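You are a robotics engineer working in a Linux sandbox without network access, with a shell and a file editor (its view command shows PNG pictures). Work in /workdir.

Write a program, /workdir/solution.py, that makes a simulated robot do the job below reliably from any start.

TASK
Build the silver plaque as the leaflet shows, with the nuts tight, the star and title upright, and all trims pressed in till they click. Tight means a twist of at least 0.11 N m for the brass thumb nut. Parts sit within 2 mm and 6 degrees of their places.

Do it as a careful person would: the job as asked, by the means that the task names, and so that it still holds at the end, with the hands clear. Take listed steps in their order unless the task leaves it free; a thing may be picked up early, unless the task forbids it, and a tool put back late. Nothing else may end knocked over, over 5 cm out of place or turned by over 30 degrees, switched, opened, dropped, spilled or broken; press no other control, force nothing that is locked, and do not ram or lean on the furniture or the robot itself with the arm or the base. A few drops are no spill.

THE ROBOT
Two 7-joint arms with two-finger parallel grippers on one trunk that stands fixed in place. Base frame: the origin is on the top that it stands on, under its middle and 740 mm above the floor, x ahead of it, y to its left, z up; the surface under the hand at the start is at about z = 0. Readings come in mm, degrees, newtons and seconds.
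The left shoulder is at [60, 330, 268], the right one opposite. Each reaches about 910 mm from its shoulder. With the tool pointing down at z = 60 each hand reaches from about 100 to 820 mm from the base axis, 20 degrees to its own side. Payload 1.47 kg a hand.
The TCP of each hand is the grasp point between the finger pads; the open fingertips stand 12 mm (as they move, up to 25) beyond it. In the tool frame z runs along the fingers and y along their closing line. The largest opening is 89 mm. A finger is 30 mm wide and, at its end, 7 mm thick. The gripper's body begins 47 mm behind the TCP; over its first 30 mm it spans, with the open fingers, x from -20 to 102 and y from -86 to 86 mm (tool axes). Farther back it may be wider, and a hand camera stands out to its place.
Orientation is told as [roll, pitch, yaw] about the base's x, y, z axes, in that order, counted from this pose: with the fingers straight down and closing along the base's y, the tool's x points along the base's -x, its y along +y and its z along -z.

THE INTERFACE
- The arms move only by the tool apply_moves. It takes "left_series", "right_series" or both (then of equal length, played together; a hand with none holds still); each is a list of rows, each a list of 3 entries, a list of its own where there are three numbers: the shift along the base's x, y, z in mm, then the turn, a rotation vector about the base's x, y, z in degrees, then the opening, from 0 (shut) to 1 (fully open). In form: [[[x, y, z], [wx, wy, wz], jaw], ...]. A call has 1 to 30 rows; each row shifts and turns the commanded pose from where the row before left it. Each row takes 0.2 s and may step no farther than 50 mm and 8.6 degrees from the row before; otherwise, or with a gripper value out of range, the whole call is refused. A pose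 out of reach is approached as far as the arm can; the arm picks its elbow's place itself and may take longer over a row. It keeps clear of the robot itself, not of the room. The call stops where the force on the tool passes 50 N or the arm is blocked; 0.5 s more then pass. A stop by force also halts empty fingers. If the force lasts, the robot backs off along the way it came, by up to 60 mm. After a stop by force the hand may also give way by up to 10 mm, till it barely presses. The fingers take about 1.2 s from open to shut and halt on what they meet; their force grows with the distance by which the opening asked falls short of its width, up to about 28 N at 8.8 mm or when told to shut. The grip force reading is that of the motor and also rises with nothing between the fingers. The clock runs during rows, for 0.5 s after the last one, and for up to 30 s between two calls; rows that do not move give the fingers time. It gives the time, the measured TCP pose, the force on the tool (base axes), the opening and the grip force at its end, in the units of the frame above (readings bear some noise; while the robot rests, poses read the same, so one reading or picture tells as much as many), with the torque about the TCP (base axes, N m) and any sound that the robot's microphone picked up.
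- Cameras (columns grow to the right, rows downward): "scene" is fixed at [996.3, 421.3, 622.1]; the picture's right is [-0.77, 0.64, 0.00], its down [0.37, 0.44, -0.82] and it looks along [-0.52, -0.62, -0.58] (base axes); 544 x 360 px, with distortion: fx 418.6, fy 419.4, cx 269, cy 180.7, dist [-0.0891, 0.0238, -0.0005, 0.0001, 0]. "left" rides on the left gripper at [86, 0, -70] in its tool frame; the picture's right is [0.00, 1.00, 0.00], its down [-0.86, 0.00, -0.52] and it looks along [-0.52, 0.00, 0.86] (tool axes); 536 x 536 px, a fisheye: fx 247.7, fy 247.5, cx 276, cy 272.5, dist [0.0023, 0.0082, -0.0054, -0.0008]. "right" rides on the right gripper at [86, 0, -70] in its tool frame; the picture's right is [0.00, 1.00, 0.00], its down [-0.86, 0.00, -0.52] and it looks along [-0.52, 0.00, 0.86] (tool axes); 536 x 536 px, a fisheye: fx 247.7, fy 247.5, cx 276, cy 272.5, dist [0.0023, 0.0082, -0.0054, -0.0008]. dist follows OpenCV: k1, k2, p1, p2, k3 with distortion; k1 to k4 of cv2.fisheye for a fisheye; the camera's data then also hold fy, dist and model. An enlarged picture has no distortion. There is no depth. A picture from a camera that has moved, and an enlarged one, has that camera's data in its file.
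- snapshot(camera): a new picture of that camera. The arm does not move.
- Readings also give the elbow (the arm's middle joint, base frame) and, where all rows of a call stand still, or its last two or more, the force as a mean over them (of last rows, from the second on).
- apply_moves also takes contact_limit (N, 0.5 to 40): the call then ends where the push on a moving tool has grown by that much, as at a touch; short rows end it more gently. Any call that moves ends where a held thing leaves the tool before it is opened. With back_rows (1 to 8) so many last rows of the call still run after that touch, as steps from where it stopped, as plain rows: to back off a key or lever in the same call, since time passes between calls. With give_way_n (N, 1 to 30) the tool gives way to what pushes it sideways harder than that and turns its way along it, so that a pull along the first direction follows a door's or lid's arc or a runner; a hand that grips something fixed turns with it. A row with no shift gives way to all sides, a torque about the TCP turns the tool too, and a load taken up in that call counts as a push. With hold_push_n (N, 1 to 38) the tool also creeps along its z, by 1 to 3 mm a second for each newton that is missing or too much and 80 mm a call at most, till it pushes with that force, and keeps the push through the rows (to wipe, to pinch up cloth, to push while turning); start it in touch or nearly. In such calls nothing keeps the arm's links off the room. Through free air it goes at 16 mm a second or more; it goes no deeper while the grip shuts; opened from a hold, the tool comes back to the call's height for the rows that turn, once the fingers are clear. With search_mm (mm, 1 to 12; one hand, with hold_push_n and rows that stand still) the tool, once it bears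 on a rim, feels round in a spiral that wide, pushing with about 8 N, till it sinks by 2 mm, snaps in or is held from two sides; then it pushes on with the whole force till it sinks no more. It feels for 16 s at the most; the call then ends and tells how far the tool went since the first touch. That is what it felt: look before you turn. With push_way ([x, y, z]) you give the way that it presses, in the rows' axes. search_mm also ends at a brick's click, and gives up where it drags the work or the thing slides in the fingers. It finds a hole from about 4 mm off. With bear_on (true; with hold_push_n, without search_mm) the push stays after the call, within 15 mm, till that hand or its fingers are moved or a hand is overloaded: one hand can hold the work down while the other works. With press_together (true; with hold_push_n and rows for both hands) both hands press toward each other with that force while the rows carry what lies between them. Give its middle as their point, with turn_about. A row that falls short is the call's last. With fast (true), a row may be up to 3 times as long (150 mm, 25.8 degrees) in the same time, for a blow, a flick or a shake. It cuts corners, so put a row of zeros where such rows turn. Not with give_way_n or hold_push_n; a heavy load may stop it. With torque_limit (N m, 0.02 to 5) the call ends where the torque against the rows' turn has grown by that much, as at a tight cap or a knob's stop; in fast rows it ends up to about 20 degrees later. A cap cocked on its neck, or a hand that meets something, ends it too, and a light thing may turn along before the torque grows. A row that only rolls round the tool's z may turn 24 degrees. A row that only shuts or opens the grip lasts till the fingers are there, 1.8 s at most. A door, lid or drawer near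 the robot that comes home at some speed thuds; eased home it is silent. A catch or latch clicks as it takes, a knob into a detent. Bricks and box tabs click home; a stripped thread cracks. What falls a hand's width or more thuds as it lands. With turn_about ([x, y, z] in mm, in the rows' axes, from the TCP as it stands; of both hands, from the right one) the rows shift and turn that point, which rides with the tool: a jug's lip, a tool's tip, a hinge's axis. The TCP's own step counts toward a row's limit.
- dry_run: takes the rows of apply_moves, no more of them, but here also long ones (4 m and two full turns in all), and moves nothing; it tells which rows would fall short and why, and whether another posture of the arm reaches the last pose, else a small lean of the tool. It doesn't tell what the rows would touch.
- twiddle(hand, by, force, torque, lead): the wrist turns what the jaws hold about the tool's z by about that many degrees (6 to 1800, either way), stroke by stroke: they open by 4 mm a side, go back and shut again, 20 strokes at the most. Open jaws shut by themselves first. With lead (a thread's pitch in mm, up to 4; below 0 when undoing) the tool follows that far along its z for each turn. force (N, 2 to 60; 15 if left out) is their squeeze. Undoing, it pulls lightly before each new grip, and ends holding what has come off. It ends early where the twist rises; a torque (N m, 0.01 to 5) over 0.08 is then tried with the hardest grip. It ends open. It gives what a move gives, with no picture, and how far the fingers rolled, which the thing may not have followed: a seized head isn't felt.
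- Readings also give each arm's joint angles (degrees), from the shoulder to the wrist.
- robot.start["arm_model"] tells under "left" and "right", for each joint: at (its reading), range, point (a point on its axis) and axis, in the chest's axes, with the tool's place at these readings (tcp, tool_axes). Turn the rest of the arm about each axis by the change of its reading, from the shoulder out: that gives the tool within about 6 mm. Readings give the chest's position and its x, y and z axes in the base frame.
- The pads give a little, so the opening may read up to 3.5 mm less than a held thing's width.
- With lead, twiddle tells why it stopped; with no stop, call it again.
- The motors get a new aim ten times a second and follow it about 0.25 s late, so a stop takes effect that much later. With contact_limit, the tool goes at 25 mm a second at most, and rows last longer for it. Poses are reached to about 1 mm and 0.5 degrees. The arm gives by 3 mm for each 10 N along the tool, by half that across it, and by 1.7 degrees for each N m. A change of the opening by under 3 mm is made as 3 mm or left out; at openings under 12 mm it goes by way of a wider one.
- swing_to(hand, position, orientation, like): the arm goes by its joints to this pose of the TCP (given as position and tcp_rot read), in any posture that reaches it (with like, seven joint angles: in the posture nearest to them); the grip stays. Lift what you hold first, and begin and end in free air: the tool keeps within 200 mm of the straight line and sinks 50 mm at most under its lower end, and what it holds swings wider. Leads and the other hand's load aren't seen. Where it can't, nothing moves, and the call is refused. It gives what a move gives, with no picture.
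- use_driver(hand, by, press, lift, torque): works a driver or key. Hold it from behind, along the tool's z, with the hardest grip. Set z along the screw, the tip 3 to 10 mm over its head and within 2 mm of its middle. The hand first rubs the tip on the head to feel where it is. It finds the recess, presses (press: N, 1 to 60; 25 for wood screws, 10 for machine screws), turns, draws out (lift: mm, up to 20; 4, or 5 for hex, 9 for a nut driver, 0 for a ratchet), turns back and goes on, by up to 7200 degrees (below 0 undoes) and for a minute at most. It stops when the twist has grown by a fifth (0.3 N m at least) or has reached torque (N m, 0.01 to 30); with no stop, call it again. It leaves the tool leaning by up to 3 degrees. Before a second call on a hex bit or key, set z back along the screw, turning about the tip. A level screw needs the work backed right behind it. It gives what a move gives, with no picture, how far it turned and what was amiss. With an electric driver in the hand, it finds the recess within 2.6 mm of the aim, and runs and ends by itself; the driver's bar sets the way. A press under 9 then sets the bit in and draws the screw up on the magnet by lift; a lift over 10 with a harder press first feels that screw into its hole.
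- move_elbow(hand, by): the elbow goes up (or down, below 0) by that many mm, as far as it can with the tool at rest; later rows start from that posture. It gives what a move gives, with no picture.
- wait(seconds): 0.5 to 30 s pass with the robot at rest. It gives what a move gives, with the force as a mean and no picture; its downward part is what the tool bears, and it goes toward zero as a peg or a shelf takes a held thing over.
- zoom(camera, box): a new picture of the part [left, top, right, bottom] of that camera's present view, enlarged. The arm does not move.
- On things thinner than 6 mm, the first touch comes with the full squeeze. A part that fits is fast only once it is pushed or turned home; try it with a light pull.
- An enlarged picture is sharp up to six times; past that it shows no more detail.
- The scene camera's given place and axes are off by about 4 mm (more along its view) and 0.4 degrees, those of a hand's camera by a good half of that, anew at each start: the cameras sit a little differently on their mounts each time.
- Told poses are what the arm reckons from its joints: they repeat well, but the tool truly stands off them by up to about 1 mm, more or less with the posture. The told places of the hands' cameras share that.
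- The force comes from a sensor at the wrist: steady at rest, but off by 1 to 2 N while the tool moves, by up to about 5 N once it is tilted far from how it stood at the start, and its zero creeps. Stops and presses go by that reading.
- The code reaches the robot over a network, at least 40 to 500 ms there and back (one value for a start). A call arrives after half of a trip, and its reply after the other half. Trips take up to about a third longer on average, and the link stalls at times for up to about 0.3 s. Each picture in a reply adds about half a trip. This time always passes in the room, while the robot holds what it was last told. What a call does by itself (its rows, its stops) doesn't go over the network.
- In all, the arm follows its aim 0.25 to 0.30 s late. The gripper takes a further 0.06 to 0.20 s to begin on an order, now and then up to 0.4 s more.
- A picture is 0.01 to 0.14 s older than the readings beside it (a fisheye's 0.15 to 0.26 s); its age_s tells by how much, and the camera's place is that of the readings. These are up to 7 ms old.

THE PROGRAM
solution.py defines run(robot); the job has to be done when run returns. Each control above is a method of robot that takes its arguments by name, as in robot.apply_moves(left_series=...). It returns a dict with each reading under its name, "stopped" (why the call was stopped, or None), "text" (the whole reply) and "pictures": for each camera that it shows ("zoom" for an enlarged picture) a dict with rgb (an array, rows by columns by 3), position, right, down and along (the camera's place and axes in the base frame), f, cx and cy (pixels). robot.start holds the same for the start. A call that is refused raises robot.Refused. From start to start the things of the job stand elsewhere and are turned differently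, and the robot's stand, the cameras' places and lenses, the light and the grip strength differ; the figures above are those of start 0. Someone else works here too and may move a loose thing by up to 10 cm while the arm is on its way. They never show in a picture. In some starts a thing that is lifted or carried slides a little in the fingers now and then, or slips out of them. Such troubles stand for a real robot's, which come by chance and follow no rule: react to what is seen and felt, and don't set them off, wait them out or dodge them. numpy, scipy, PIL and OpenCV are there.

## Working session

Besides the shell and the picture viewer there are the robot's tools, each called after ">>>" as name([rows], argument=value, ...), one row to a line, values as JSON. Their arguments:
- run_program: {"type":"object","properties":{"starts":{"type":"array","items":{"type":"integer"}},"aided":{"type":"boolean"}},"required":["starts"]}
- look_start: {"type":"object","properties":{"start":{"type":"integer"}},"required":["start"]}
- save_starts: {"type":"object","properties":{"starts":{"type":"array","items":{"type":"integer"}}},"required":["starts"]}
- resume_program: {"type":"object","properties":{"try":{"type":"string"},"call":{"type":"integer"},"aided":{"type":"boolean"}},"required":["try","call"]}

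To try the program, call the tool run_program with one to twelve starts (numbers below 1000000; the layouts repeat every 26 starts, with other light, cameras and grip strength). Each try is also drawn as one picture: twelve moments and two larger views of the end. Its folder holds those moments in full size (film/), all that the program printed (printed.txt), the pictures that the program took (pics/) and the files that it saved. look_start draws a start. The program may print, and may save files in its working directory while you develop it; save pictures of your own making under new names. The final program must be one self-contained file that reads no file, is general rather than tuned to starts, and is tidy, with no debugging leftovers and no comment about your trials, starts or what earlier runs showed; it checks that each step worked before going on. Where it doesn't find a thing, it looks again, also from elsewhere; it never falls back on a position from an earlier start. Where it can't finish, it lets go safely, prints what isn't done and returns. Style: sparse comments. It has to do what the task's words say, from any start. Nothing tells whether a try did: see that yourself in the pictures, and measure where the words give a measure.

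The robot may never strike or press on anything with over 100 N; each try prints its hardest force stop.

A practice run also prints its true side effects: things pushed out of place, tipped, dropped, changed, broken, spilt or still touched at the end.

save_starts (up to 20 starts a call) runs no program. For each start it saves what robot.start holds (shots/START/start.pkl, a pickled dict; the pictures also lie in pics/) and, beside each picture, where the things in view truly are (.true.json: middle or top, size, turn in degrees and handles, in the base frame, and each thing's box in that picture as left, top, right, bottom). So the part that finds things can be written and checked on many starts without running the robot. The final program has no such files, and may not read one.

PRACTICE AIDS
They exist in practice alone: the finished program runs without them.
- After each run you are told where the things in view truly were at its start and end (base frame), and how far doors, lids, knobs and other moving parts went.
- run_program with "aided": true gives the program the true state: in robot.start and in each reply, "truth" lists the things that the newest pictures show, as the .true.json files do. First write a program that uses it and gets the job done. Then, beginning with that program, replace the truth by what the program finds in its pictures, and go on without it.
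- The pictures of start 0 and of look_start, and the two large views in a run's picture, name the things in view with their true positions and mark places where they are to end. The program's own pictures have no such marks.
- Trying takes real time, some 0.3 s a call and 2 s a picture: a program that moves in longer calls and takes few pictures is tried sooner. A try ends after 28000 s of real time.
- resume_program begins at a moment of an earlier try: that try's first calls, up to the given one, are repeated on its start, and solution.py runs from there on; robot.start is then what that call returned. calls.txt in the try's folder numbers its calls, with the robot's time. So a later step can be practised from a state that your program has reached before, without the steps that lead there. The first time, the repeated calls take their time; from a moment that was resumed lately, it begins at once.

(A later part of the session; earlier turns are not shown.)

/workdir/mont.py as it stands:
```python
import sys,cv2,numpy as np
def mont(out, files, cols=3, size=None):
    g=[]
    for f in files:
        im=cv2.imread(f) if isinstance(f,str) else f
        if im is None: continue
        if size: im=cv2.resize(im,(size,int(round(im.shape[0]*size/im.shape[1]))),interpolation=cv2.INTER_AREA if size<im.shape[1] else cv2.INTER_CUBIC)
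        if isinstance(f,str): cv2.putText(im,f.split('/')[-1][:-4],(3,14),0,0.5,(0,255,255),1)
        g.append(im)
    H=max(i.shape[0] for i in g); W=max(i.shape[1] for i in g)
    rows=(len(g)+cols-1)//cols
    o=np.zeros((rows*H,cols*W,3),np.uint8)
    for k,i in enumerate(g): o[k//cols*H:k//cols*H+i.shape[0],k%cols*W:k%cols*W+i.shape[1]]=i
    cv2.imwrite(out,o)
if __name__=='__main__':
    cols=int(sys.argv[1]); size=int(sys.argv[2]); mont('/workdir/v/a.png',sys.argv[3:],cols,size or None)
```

View /workdir/v/end_a.png

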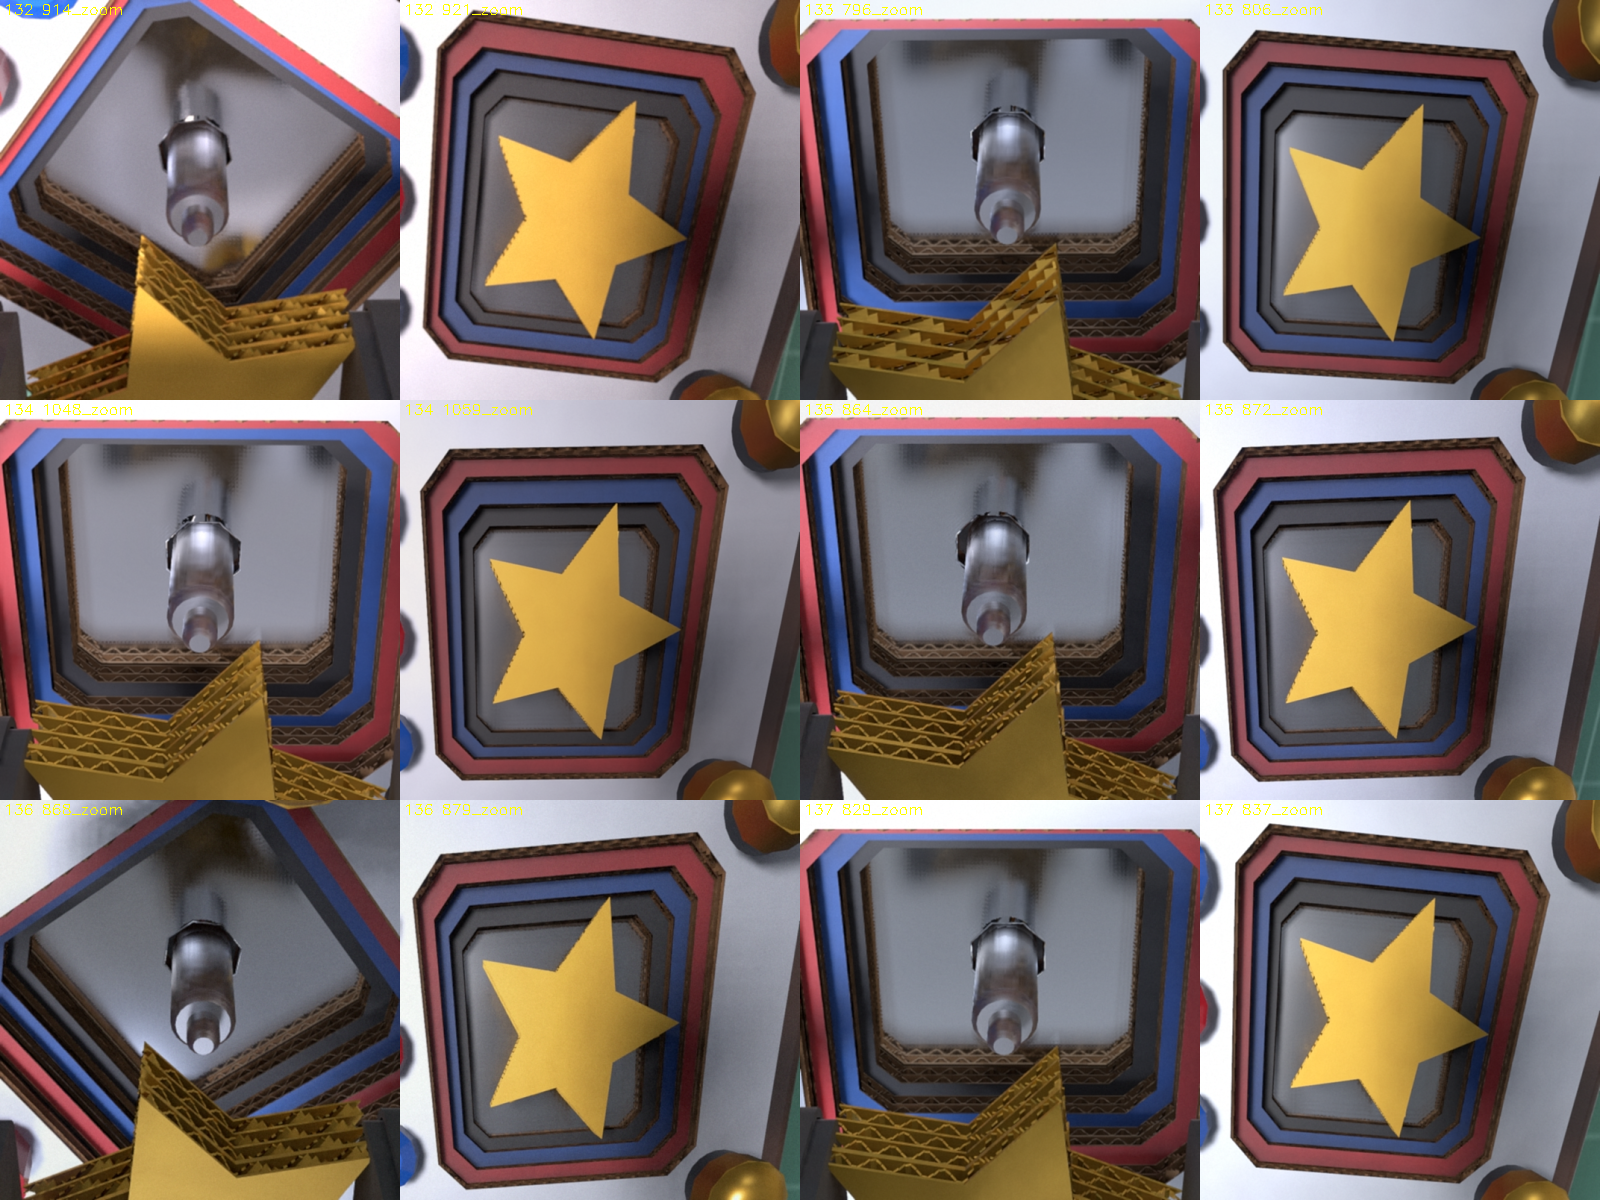

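View /workdir/v/end_b.png

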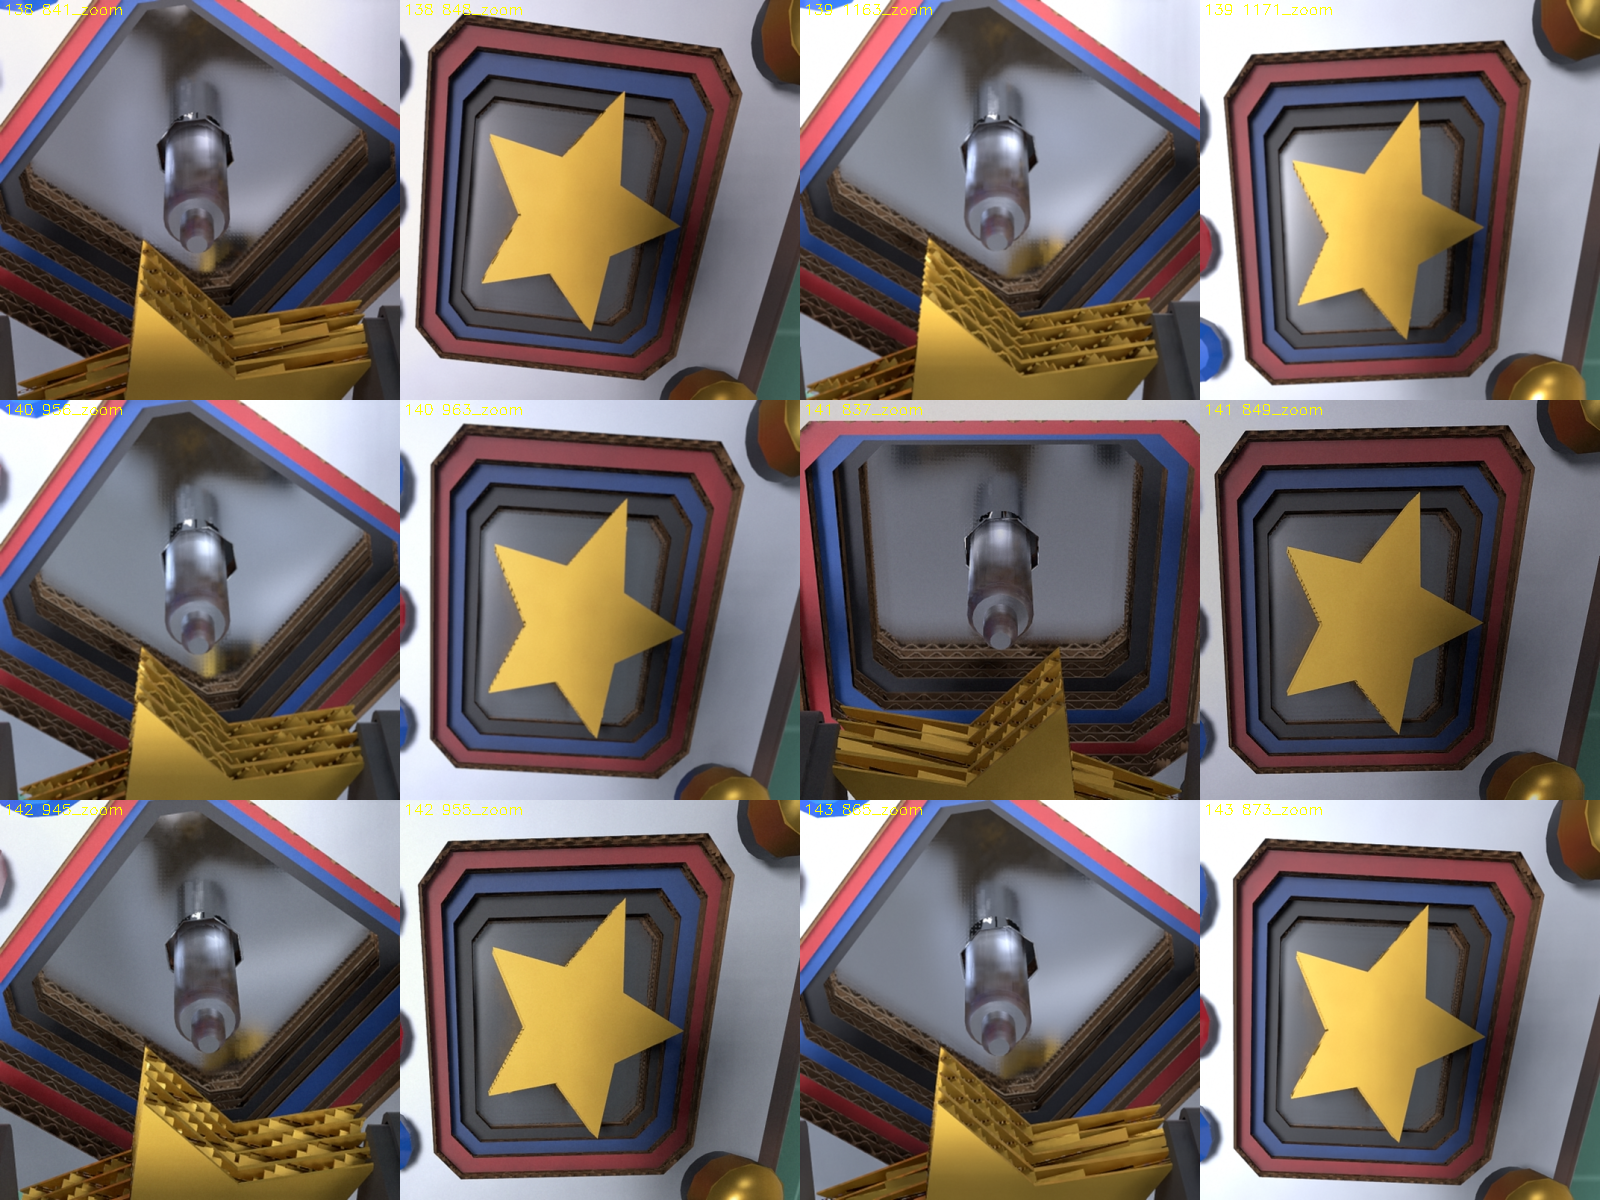

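View /workdir/v/end_scene.png

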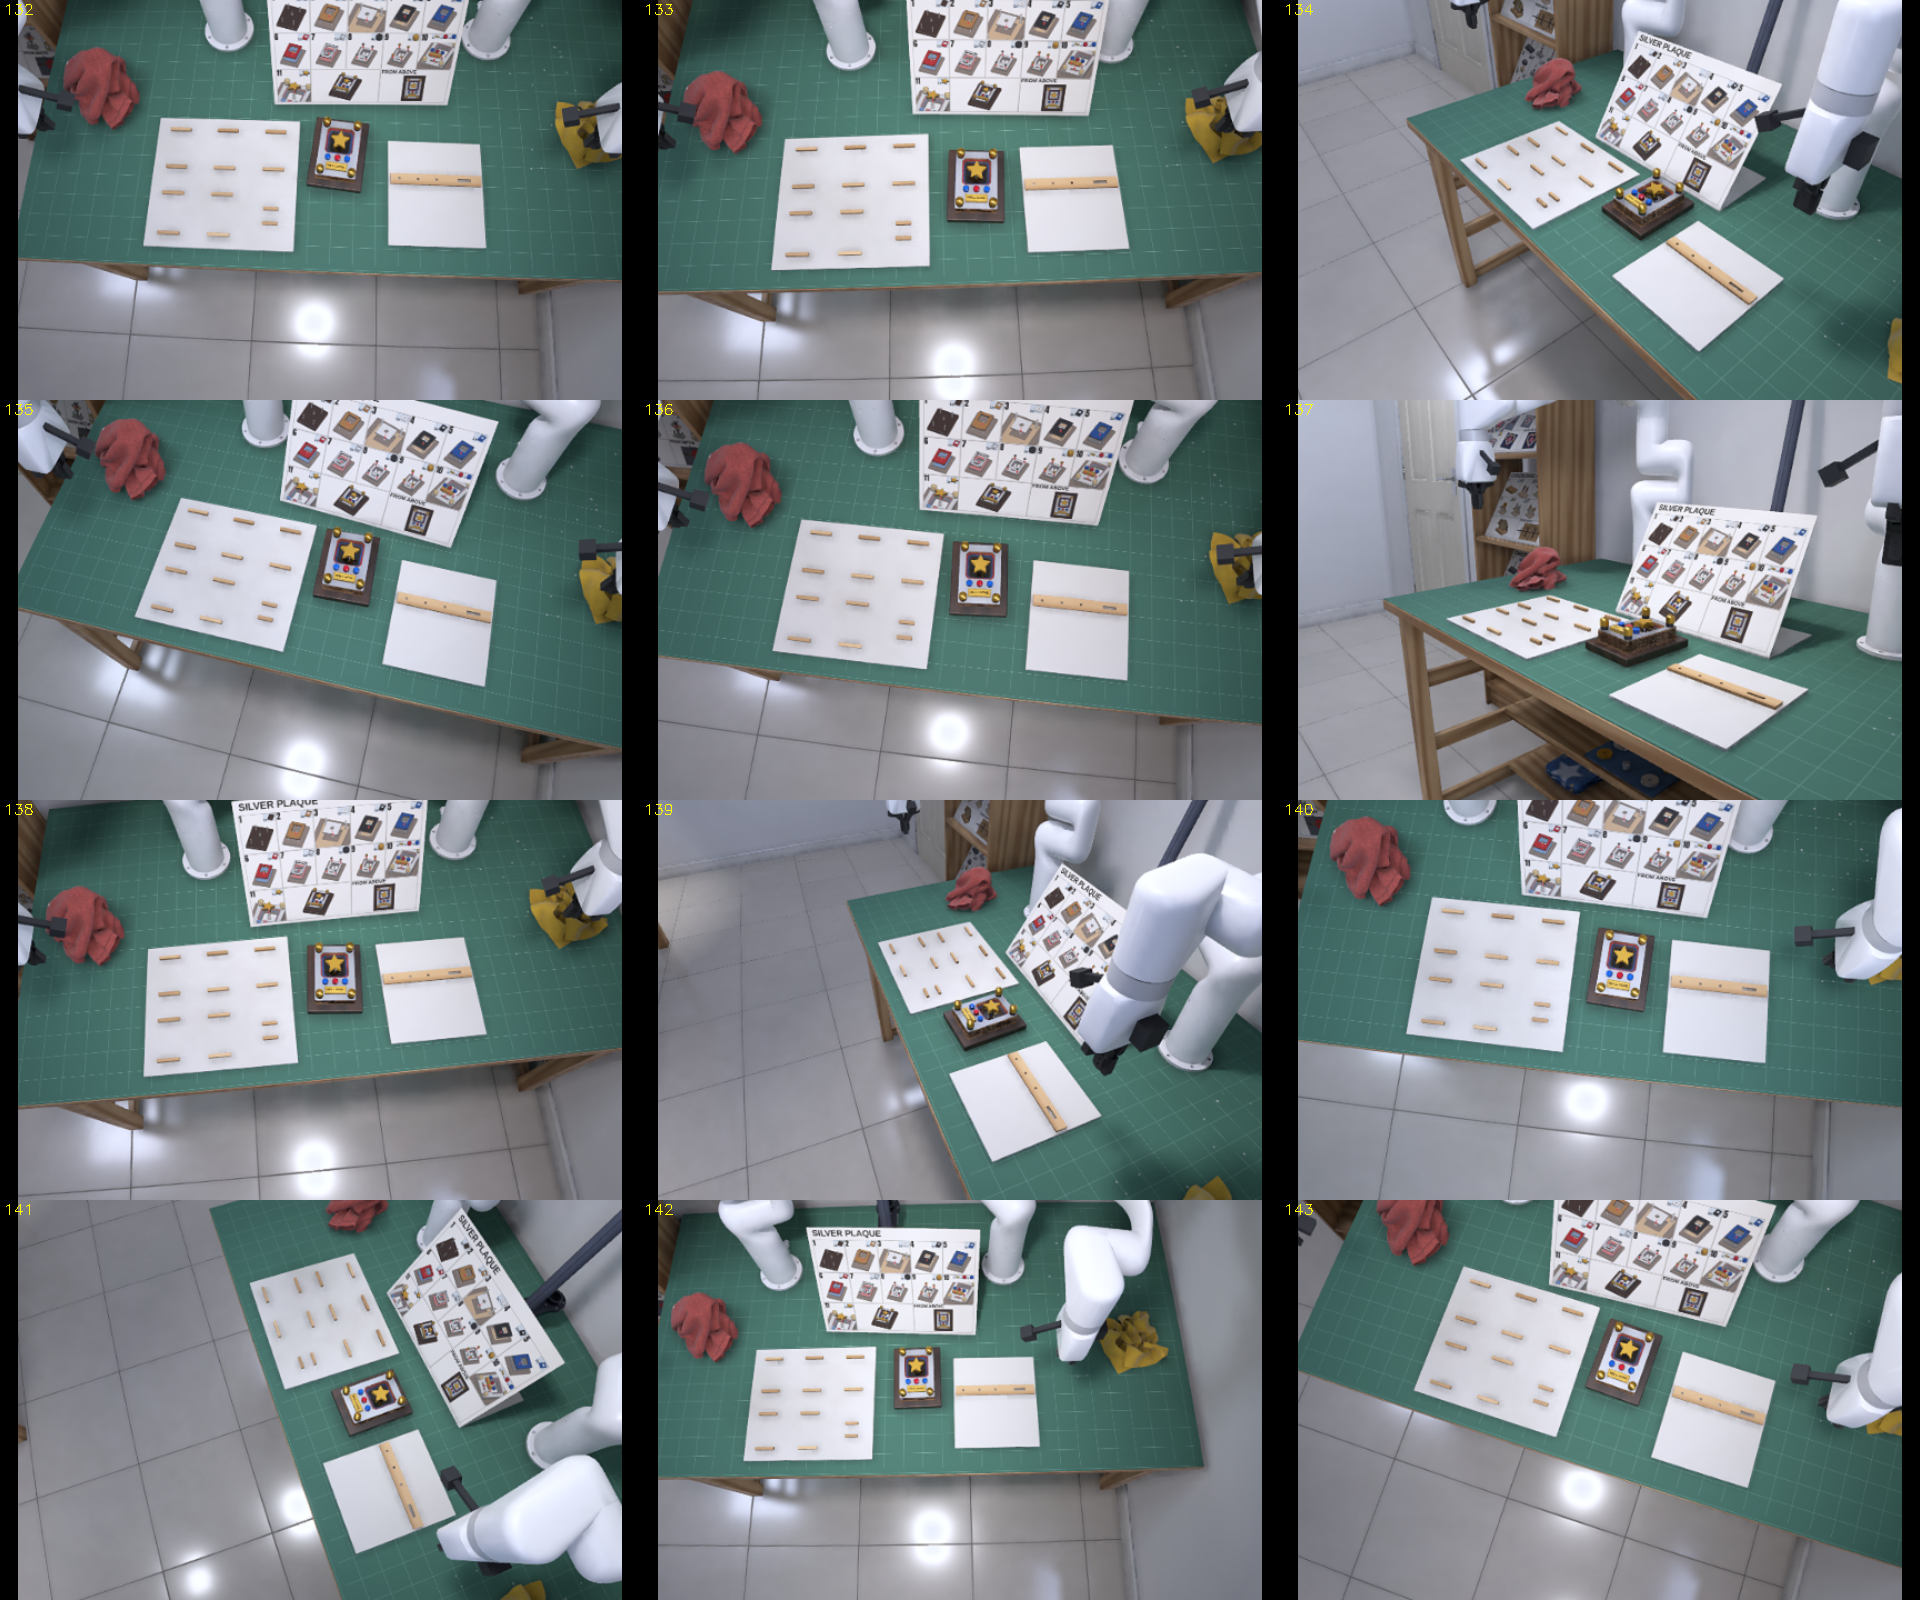

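```bash
cd /workdir && ls runs/046_start133/pics | grep png | sort -n | tail -30 | tr '\n' ' '; echo; tail -75 runs/046_start133/calls.txt | cut -c1-150; grep -n "def " solution.py | sed -n '1,400p' | tail -50
```

```text
659_zoom.png 665_zoom.png 667_zoom.png 668_zoom.png 675_zoom.png 676_zoom.png 692_zoom.png 700_zoom.png 702_zoom.png 703_zoom.png 711_zoom.png 712_zoom.png 721_zoom.png 728_zoom.png 730_zoom.png 731_zoom.png 739_zoom.png 740_zoom.png 752_zoom.png 759_zoom.png 761_zoom.png 762_zoom.png 774_zoom.png 775_zoom.png 786_zoom.png 792_zoom.png 795_zoom.png 796_zoom.png 805_zoom.png 806_zoom.png 
679 1496.4 s apply_moves
680 1498.6 s apply_moves
681 1500.0 s apply_moves
682 1501.3 s apply_moves
683 1502.5 s apply_moves
684 1503.6 s apply_moves
685 1504.8 s apply_moves
686 1505.9 s apply_moves
687 1507.5 s apply_moves
688 1516.3 s apply_moves
689 1516.5 s zoom
690 1518.2 s apply_moves
691 1519.6 s apply_moves
692 1521.5 s apply_moves
693 1523.6 s apply_moves
694 1525.1 s apply_moves
695 1528.3 s apply_moves
696 1528.5 s zoom
697 1531.7 s apply_moves
698 1531.9 s zoom
699 1532.2 s zoom
700 1534.6 s apply_moves
701 1535.9 s apply_moves
702 1537.3 s apply_moves
703 1538.7 s apply_moves
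704 1540.9 s apply_moves
705 1542.2 s apply_moves
706 1543.4 s apply_moves
707 1544.6 s apply_moves
708 1545.7 s apply_moves
709 1547.3 s apply_moves
710 1549.8 s apply_moves
711 1550.0 s zoom
712 1550.4 s zoom
713 1554.1 s apply_moves
714 1556.3 s apply_moves
715 1557.7 s apply_moves
716 1559.0 s apply_moves
717 1560.4 s apply_moves
718 1561.5 s apply_moves
719 1562.7 s apply_moves
720 1564.2 s apply_moves
721 1568.7 s apply_moves
722 1569.8 s apply_moves
723 1570.0 s zoom
724 1571.7 s apply_moves
725 1573.7 s apply_moves
726 1575.6 s apply_moves
727 1577.1 s apply_moves
728 1579.9 s apply_moves
729 1580.1 s zoom
730 1582.0 s apply_moves
731 1582.3 s zoom
732 1582.7 s zoom
733 1584.8 s apply_moves
734 1586.1 s apply_moves
735 1587.5 s apply_moves
736 1589.8 s apply_moves
737 1591.2 s apply_moves
738 1592.3 s apply_moves
739 1593.9 s apply_moves
740 1595.6 s apply_moves
741 1595.8 s zoom
742 1596.2 s zoom
743 1599.9 s apply_moves
744 1602.1 s apply_moves
745 1603.5 s apply_moves
746 1604.8 s apply_moves
747 1606.2 s apply_moves
748 1607.3 s apply_moves
749 1608.5 s apply_moves
750 1609.6 s apply_moves
751 1610.8 s apply_moves
752 1612.3 s apply_moves
753 1615.9 s apply_moves
1650:    def let_go(self):
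1667:    def put_back(self, arm):
1672:    def park(self, arm):
1677:    def find_parts(self):
1690:    def change_hands(self):
1695:    def refresh(self):
1703:    def choose(self, options):
1705:        def promise(grip):
1711:    def failures(self, part):
1714:    def close_on(self, arm, grip, above):
1731:    def take(self, arm, grip, above):
1737:    def release(arm, spare):
1742:    def confirm(self, part, grip):
1751:    def pick(self, part, plan):
1766:    def check_held(self, arm, grip):
1783:    def hand_over(self, giver, taker):
1803:    def next_yaw(self, kind, at):
1809:    def set_down(self, arm, lean):
1842:    def tidy_grips(self, part):
1852:    def tidy(self, part):
1862:    def tidy_all(self):
1869:    def fetch(self, kind, seat):
1873:        def plan(part):
1880:        def cost(part):
1900:    def lift_out(self, part):
1907:    def make_room(self, part):
1912:    def draw_out(self, part):
1926:    def insert(self, arm, grip, goal, rim, sink):
1933:        def sunk():
1947:    def touch(arm, point, yaw, above, opening=0.0):
1954:    def square_yaw(self, arm, turned):
1959:    def bring(self, arm, grip, seat, target, rim, sink, yaw):
1963:        def best(yaw):
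1981:    def lay(self, sheet):
2002:    def drop_in(self, sheet):
2031:    def has(self, kind, seat):
2034:    def forget(self, seat):
2037:    def height_on(self, kind, seat):
2048:    def is_on(self, kind, seat):
2059:    def put_collar(self, seat):
2070:    def sweep(self, seat):
2079:    def put_nut(self, seat):
2094:    def start_nut(self, seat):
2108:    def screw_down(self, seat, high):
2115:        def start():
2139:    def clinch(arm):
2151:    def put_trim(self, kind, seat):
2172:    def fell_in(self, kind, seat):
2186:    def check_trim(self, kind, seat):
2203:def run(robot):
```

```bash
cd /workdir && python3 - <<'E'
import glob,cv2,os
from mont import mont
g=[]
for s in (133,136,140):
    fs=sorted(glob.glob(f'runs/046_start{s}/pics/*_zoom.png'),key=lambda f:int(os.path.basename(f).split('_')[0]))
    for f in fs[-32:-2]:
        im=cv2.imread(f); im=cv2.resize(im,(150,150),interpolation=cv2.INTER_AREA)
        cv2.putText(im,f'{s} '+os.path.basename(f)[:-9],(3,12),0,0.4,(0,255,255),1); g.append(im)
mont('v/a.png',g,10)
E
ls runs/046_start133/pics | grep -v zoom | grep png | sort -n | tail -12; sed -n 2151,2210p solution.py
```

```text
000_left.png
000_right.png
000_scene.png
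002_right.png
005_left.png
021_left.png
024_left.png
026_left.png
    def put_trim(self, kind, seat):
        arm, bench = self.left, self.bench
        if not self.has(kind, seat) and not self.fell_in(kind, seat):
            grip, self.clicks = self.fetch(kind, seat), self.rig.clicks
            target, rim = (MIDDLE_POST, PIN_TOP) if kind is STAR else (FRONT_FACE, FRONT + kind.depth)
            self.bring(arm, grip, seat, target, rim, 2.0, 90)
            bench.fitted.append((kind, seat))
            self.release(arm, 4.5)
        place = self.check_trim(kind, seat)
        yaw = self.square_yaw(arm, 90 if kind is TITLE else 0)
        high = self.touch(arm, carry(place, UP * kind.height), yaw, 12)
        if high < 3:
            arm.press(42, lambda: self.rig.clicks > self.clicks)
        arm.rise()
        if self.rig.clicks == self.clicks:
            high = self.touch(arm, carry(place, UP * kind.height), yaw, 8)
            arm.rise()
            if high > 1:
                raise Trouble(f"the {kind.name} has not gone home")
            print(f"{kind.name}: it is down, but no click was heard")

    def fell_in(self, kind, seat):
        """Whether a loose trim has dropped into its place; if so, it counts as put there."""
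        self.refresh()
        for part in self.bench.loose:
            off = inverse(self.bench.plaque @ seat) @ part.at
            turned = wrap(yaw_of(off), 72 if kind is STAR else 360) if kind.period else 0
            square = tilt_of(off) < 6 and abs(turned) < 4
            if part.kind is kind and square and norm(off[:2, 3]) < 1.5 and off[2, 3] < 3.5:
                self.bench.loose.remove(part)
                self.bench.fitted.append((kind, seat))
                self.clicks = self.rig.clicks
                return True
        return False

    def check_trim(self, kind, seat):
        """The trim's pose, after a look that shows it in its place and the right way up."""
        arm, bench = self.left, self.bench
        bench.see_plaque(arm)
        place = bench.plaque @ seat
        view = tinted(arm.look(around(carry(place, kind.points), 14)), kind.colour, place[:3, 3])
        loose = (1.5, 1.5, 0, 0, 0, 5 * bool(kind.period))
        at, quality = fit([view], kind.solid, place, loose, (3, 2, 1, 1), tinted_edge)
        if kind is TITLE:
            reading, clearness = read_title([view], at)
            at = at @ flat(0, 0, 0, 180 * (clearness > 0.3 and reading[:3, 0] @ at[:3, 0] < 0))
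        if quality < 0.3 or abs(yaw_of(inverse(place) @ at)) > 5:
            self.forget(seat)
            raise Trouble(f"the {kind.name} is not in its place")
        return at


def run(robot):
    job = Job(robot)
    steps = job.steps()
    while steps and job.persist(*steps[0]):
        steps.pop(0)
    for arm in (job.right, job.left):
        job.persist(f"parking the {arm.side} hand", job.park, arm)
    print("Not done: " + ", ".join(step[0] for step in steps) if steps else "The plaque is built.")
```

View /workdir/v/a.png

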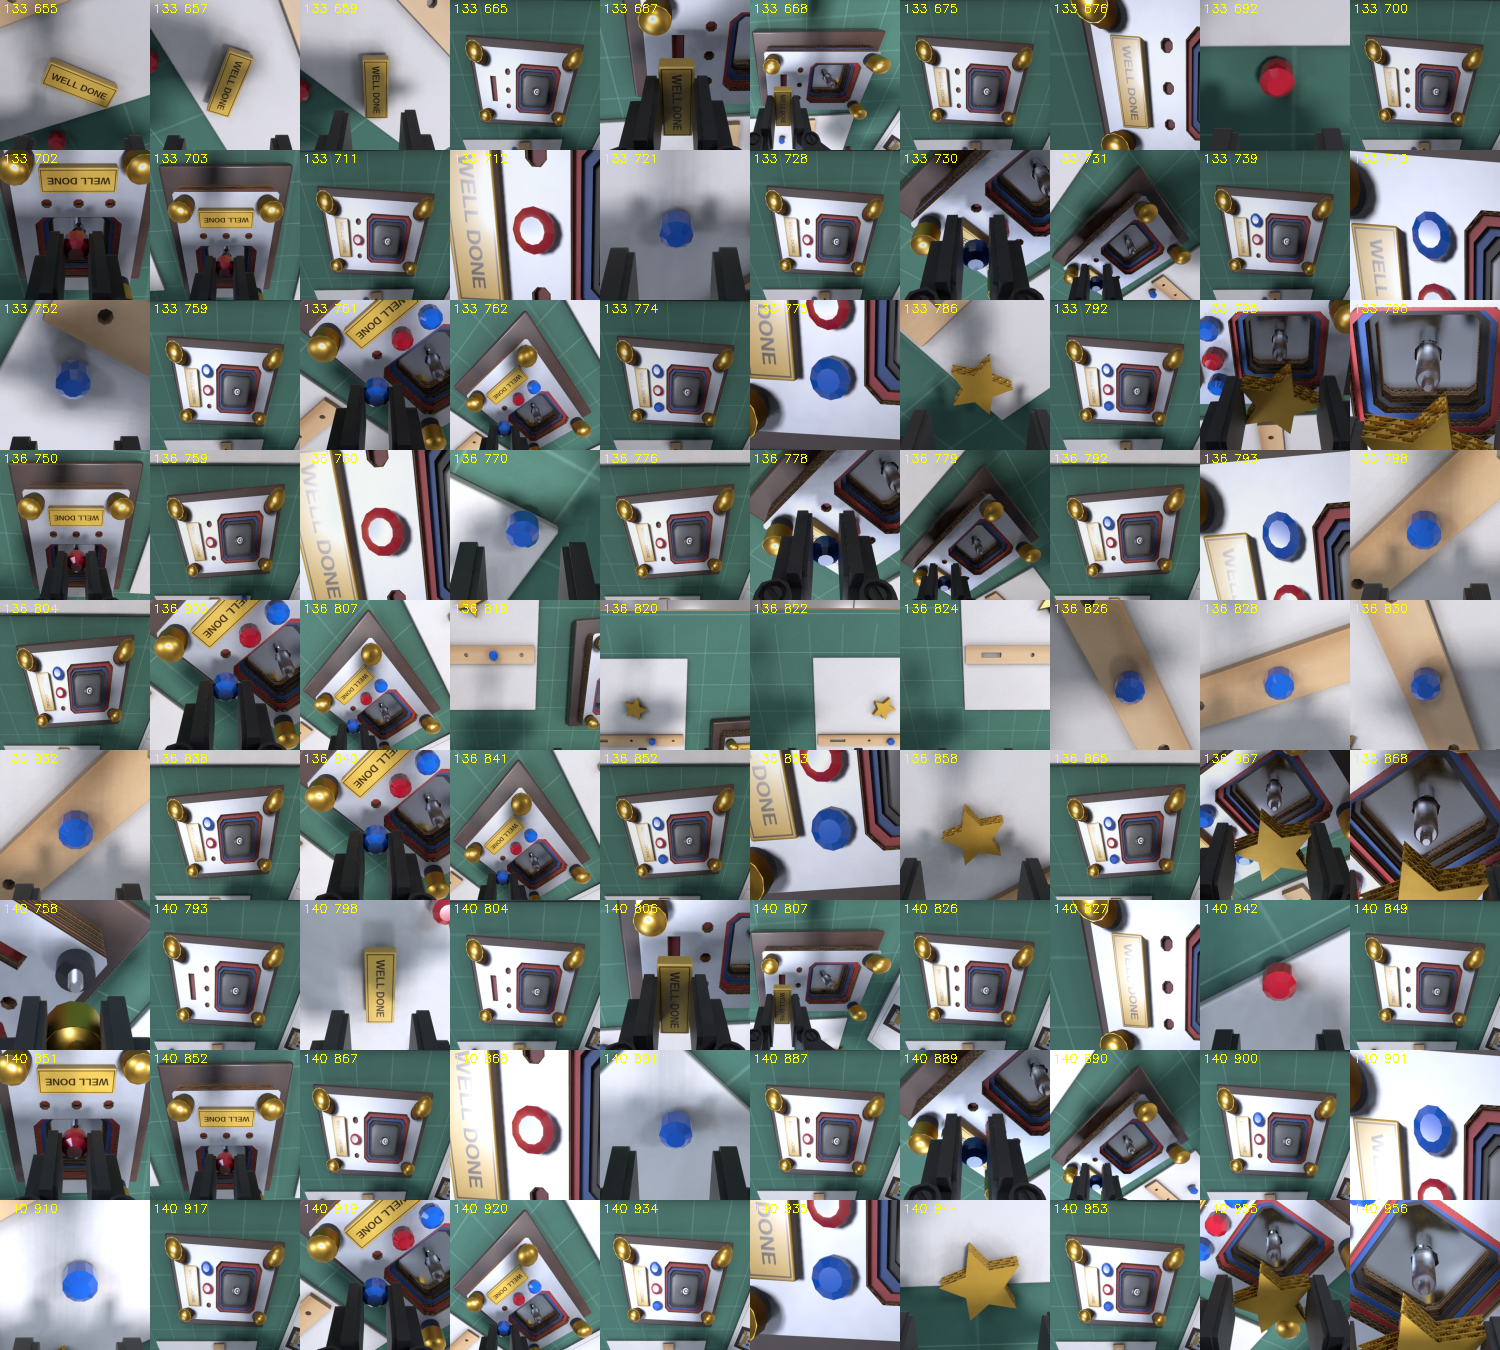

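```bash
cd /workdir && python3 - <<'E'
import glob,cv2,os
from mont import mont
g=[]
for s in range(132,144):
    fs=sorted(glob.glob(f'runs/046_start{s}/pics/*_zoom.png'),key=lambda f:int(os.path.basename(f).split('_')[0]))
    im=cv2.imread(fs[-2]); h,w=im.shape[:2]
    im=cv2.rotate(im,cv2.ROTATE_90_COUNTERCLOCKWISE)
    im=im[int(.04*h):int(.97*h),int(.16*w):int(.9*w)]
    im=cv2.resize(im,(440,553),interpolation=cv2.INTER_CUBIC)
    cv2.putText(im,str(s),(3,18),0,0.7,(0,255,255),2); g.append(im)
mont('v/a.png',g,4)
E
md5sum solution.py; python3 -m py_compile solution.py && echo compiled; grep -nE "open\(|pickle|imwrite|truth|\.save\(" solution.py
```

```text
bcdff08fed00f364f2918c0c8623d3c7  solution.py
compiled
```

View /workdir/v/a.png

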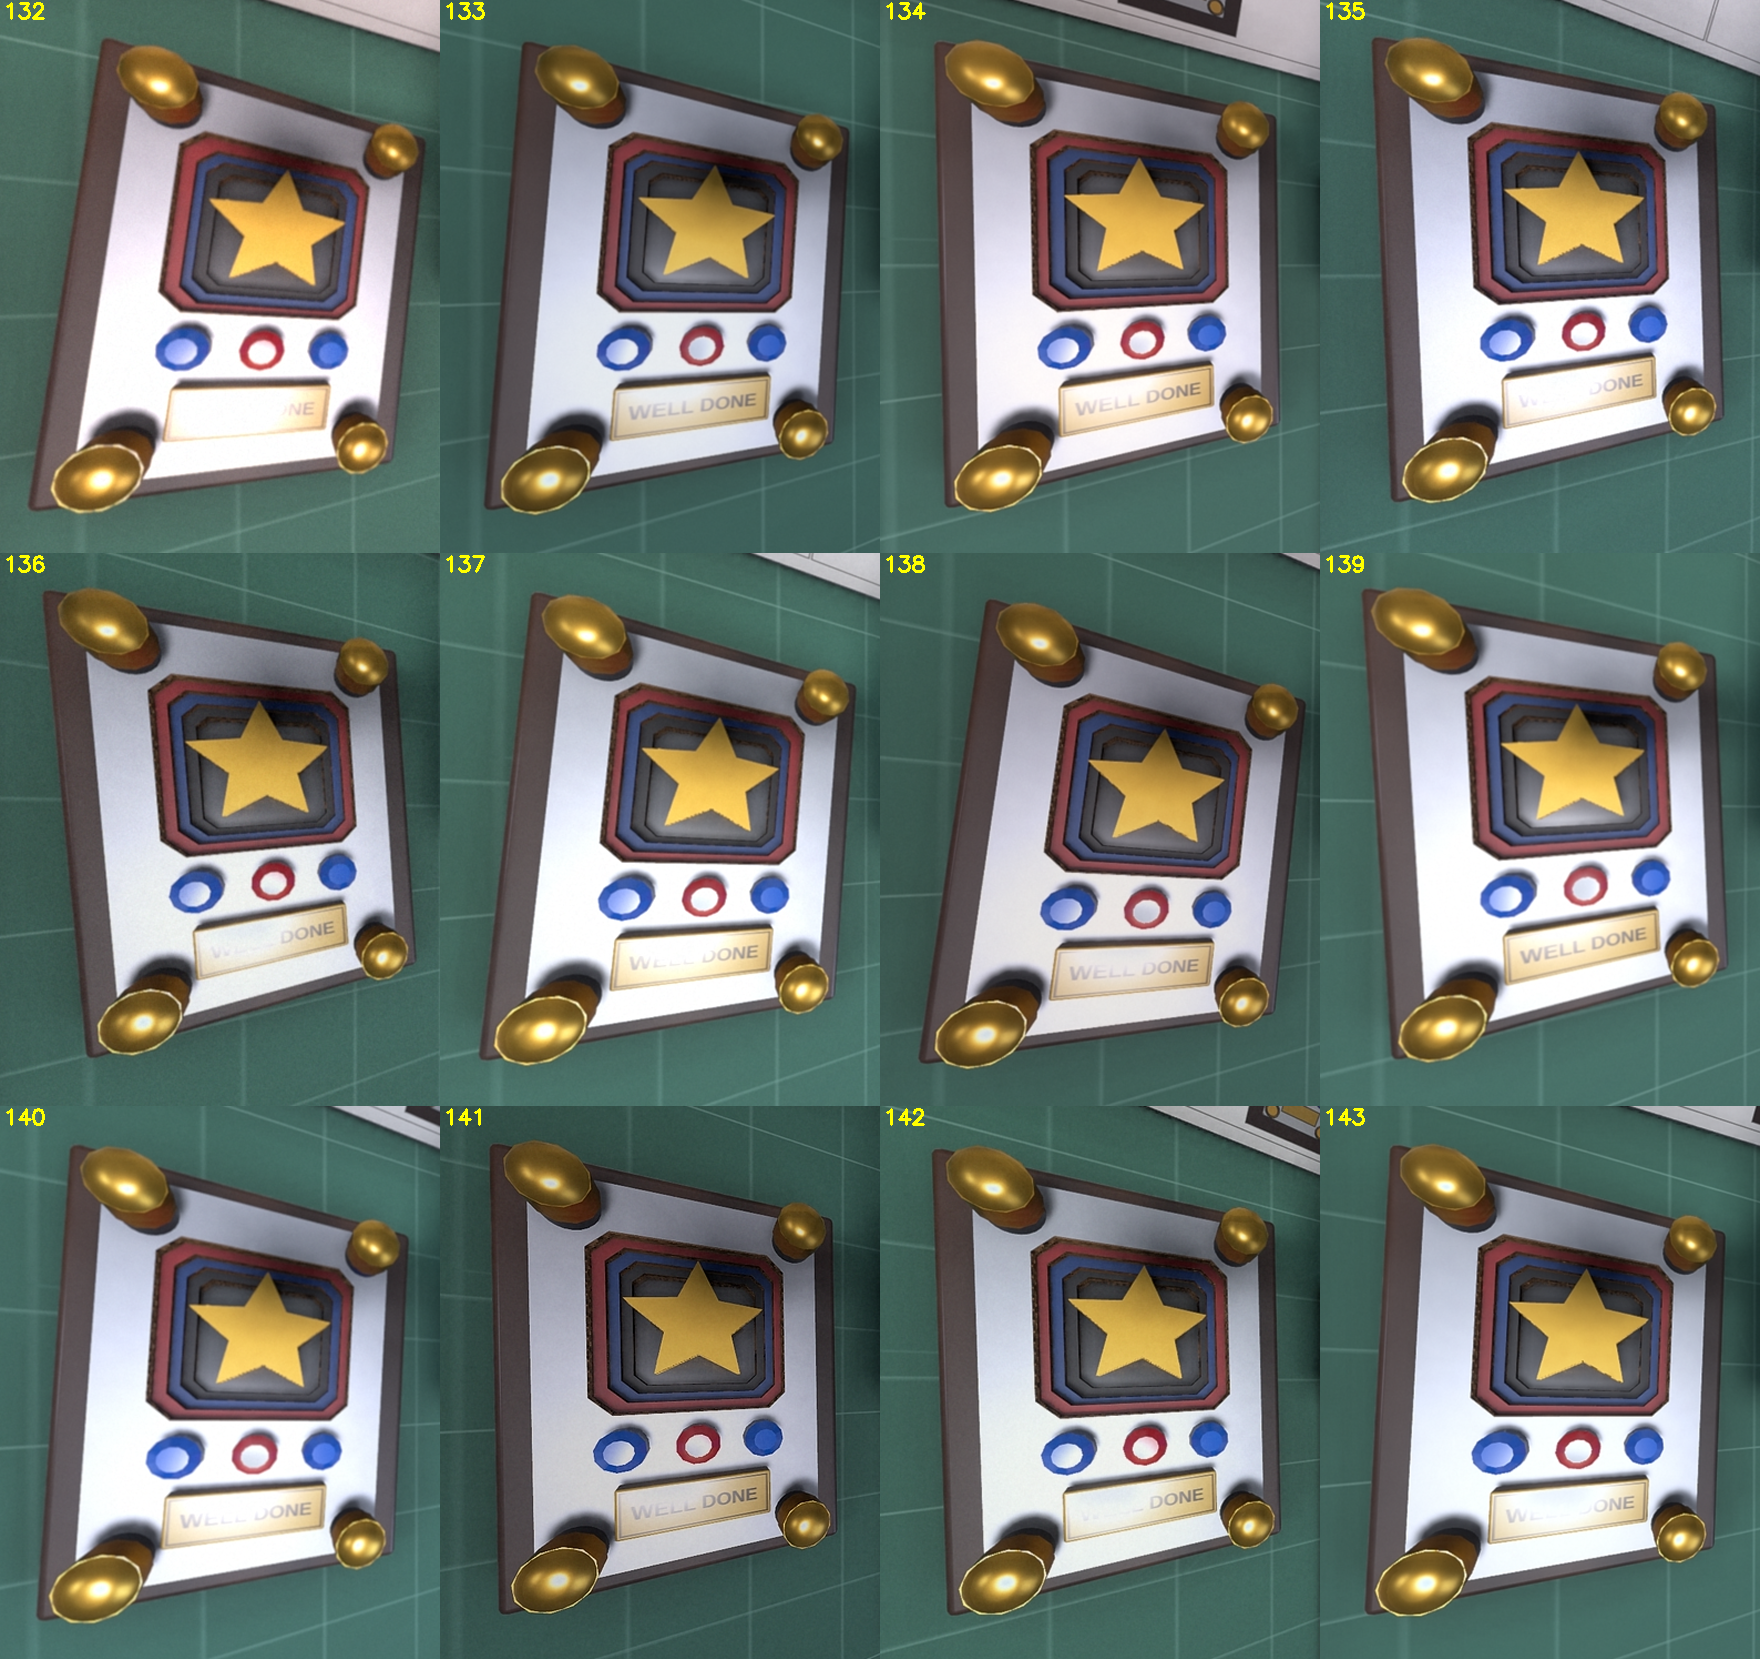

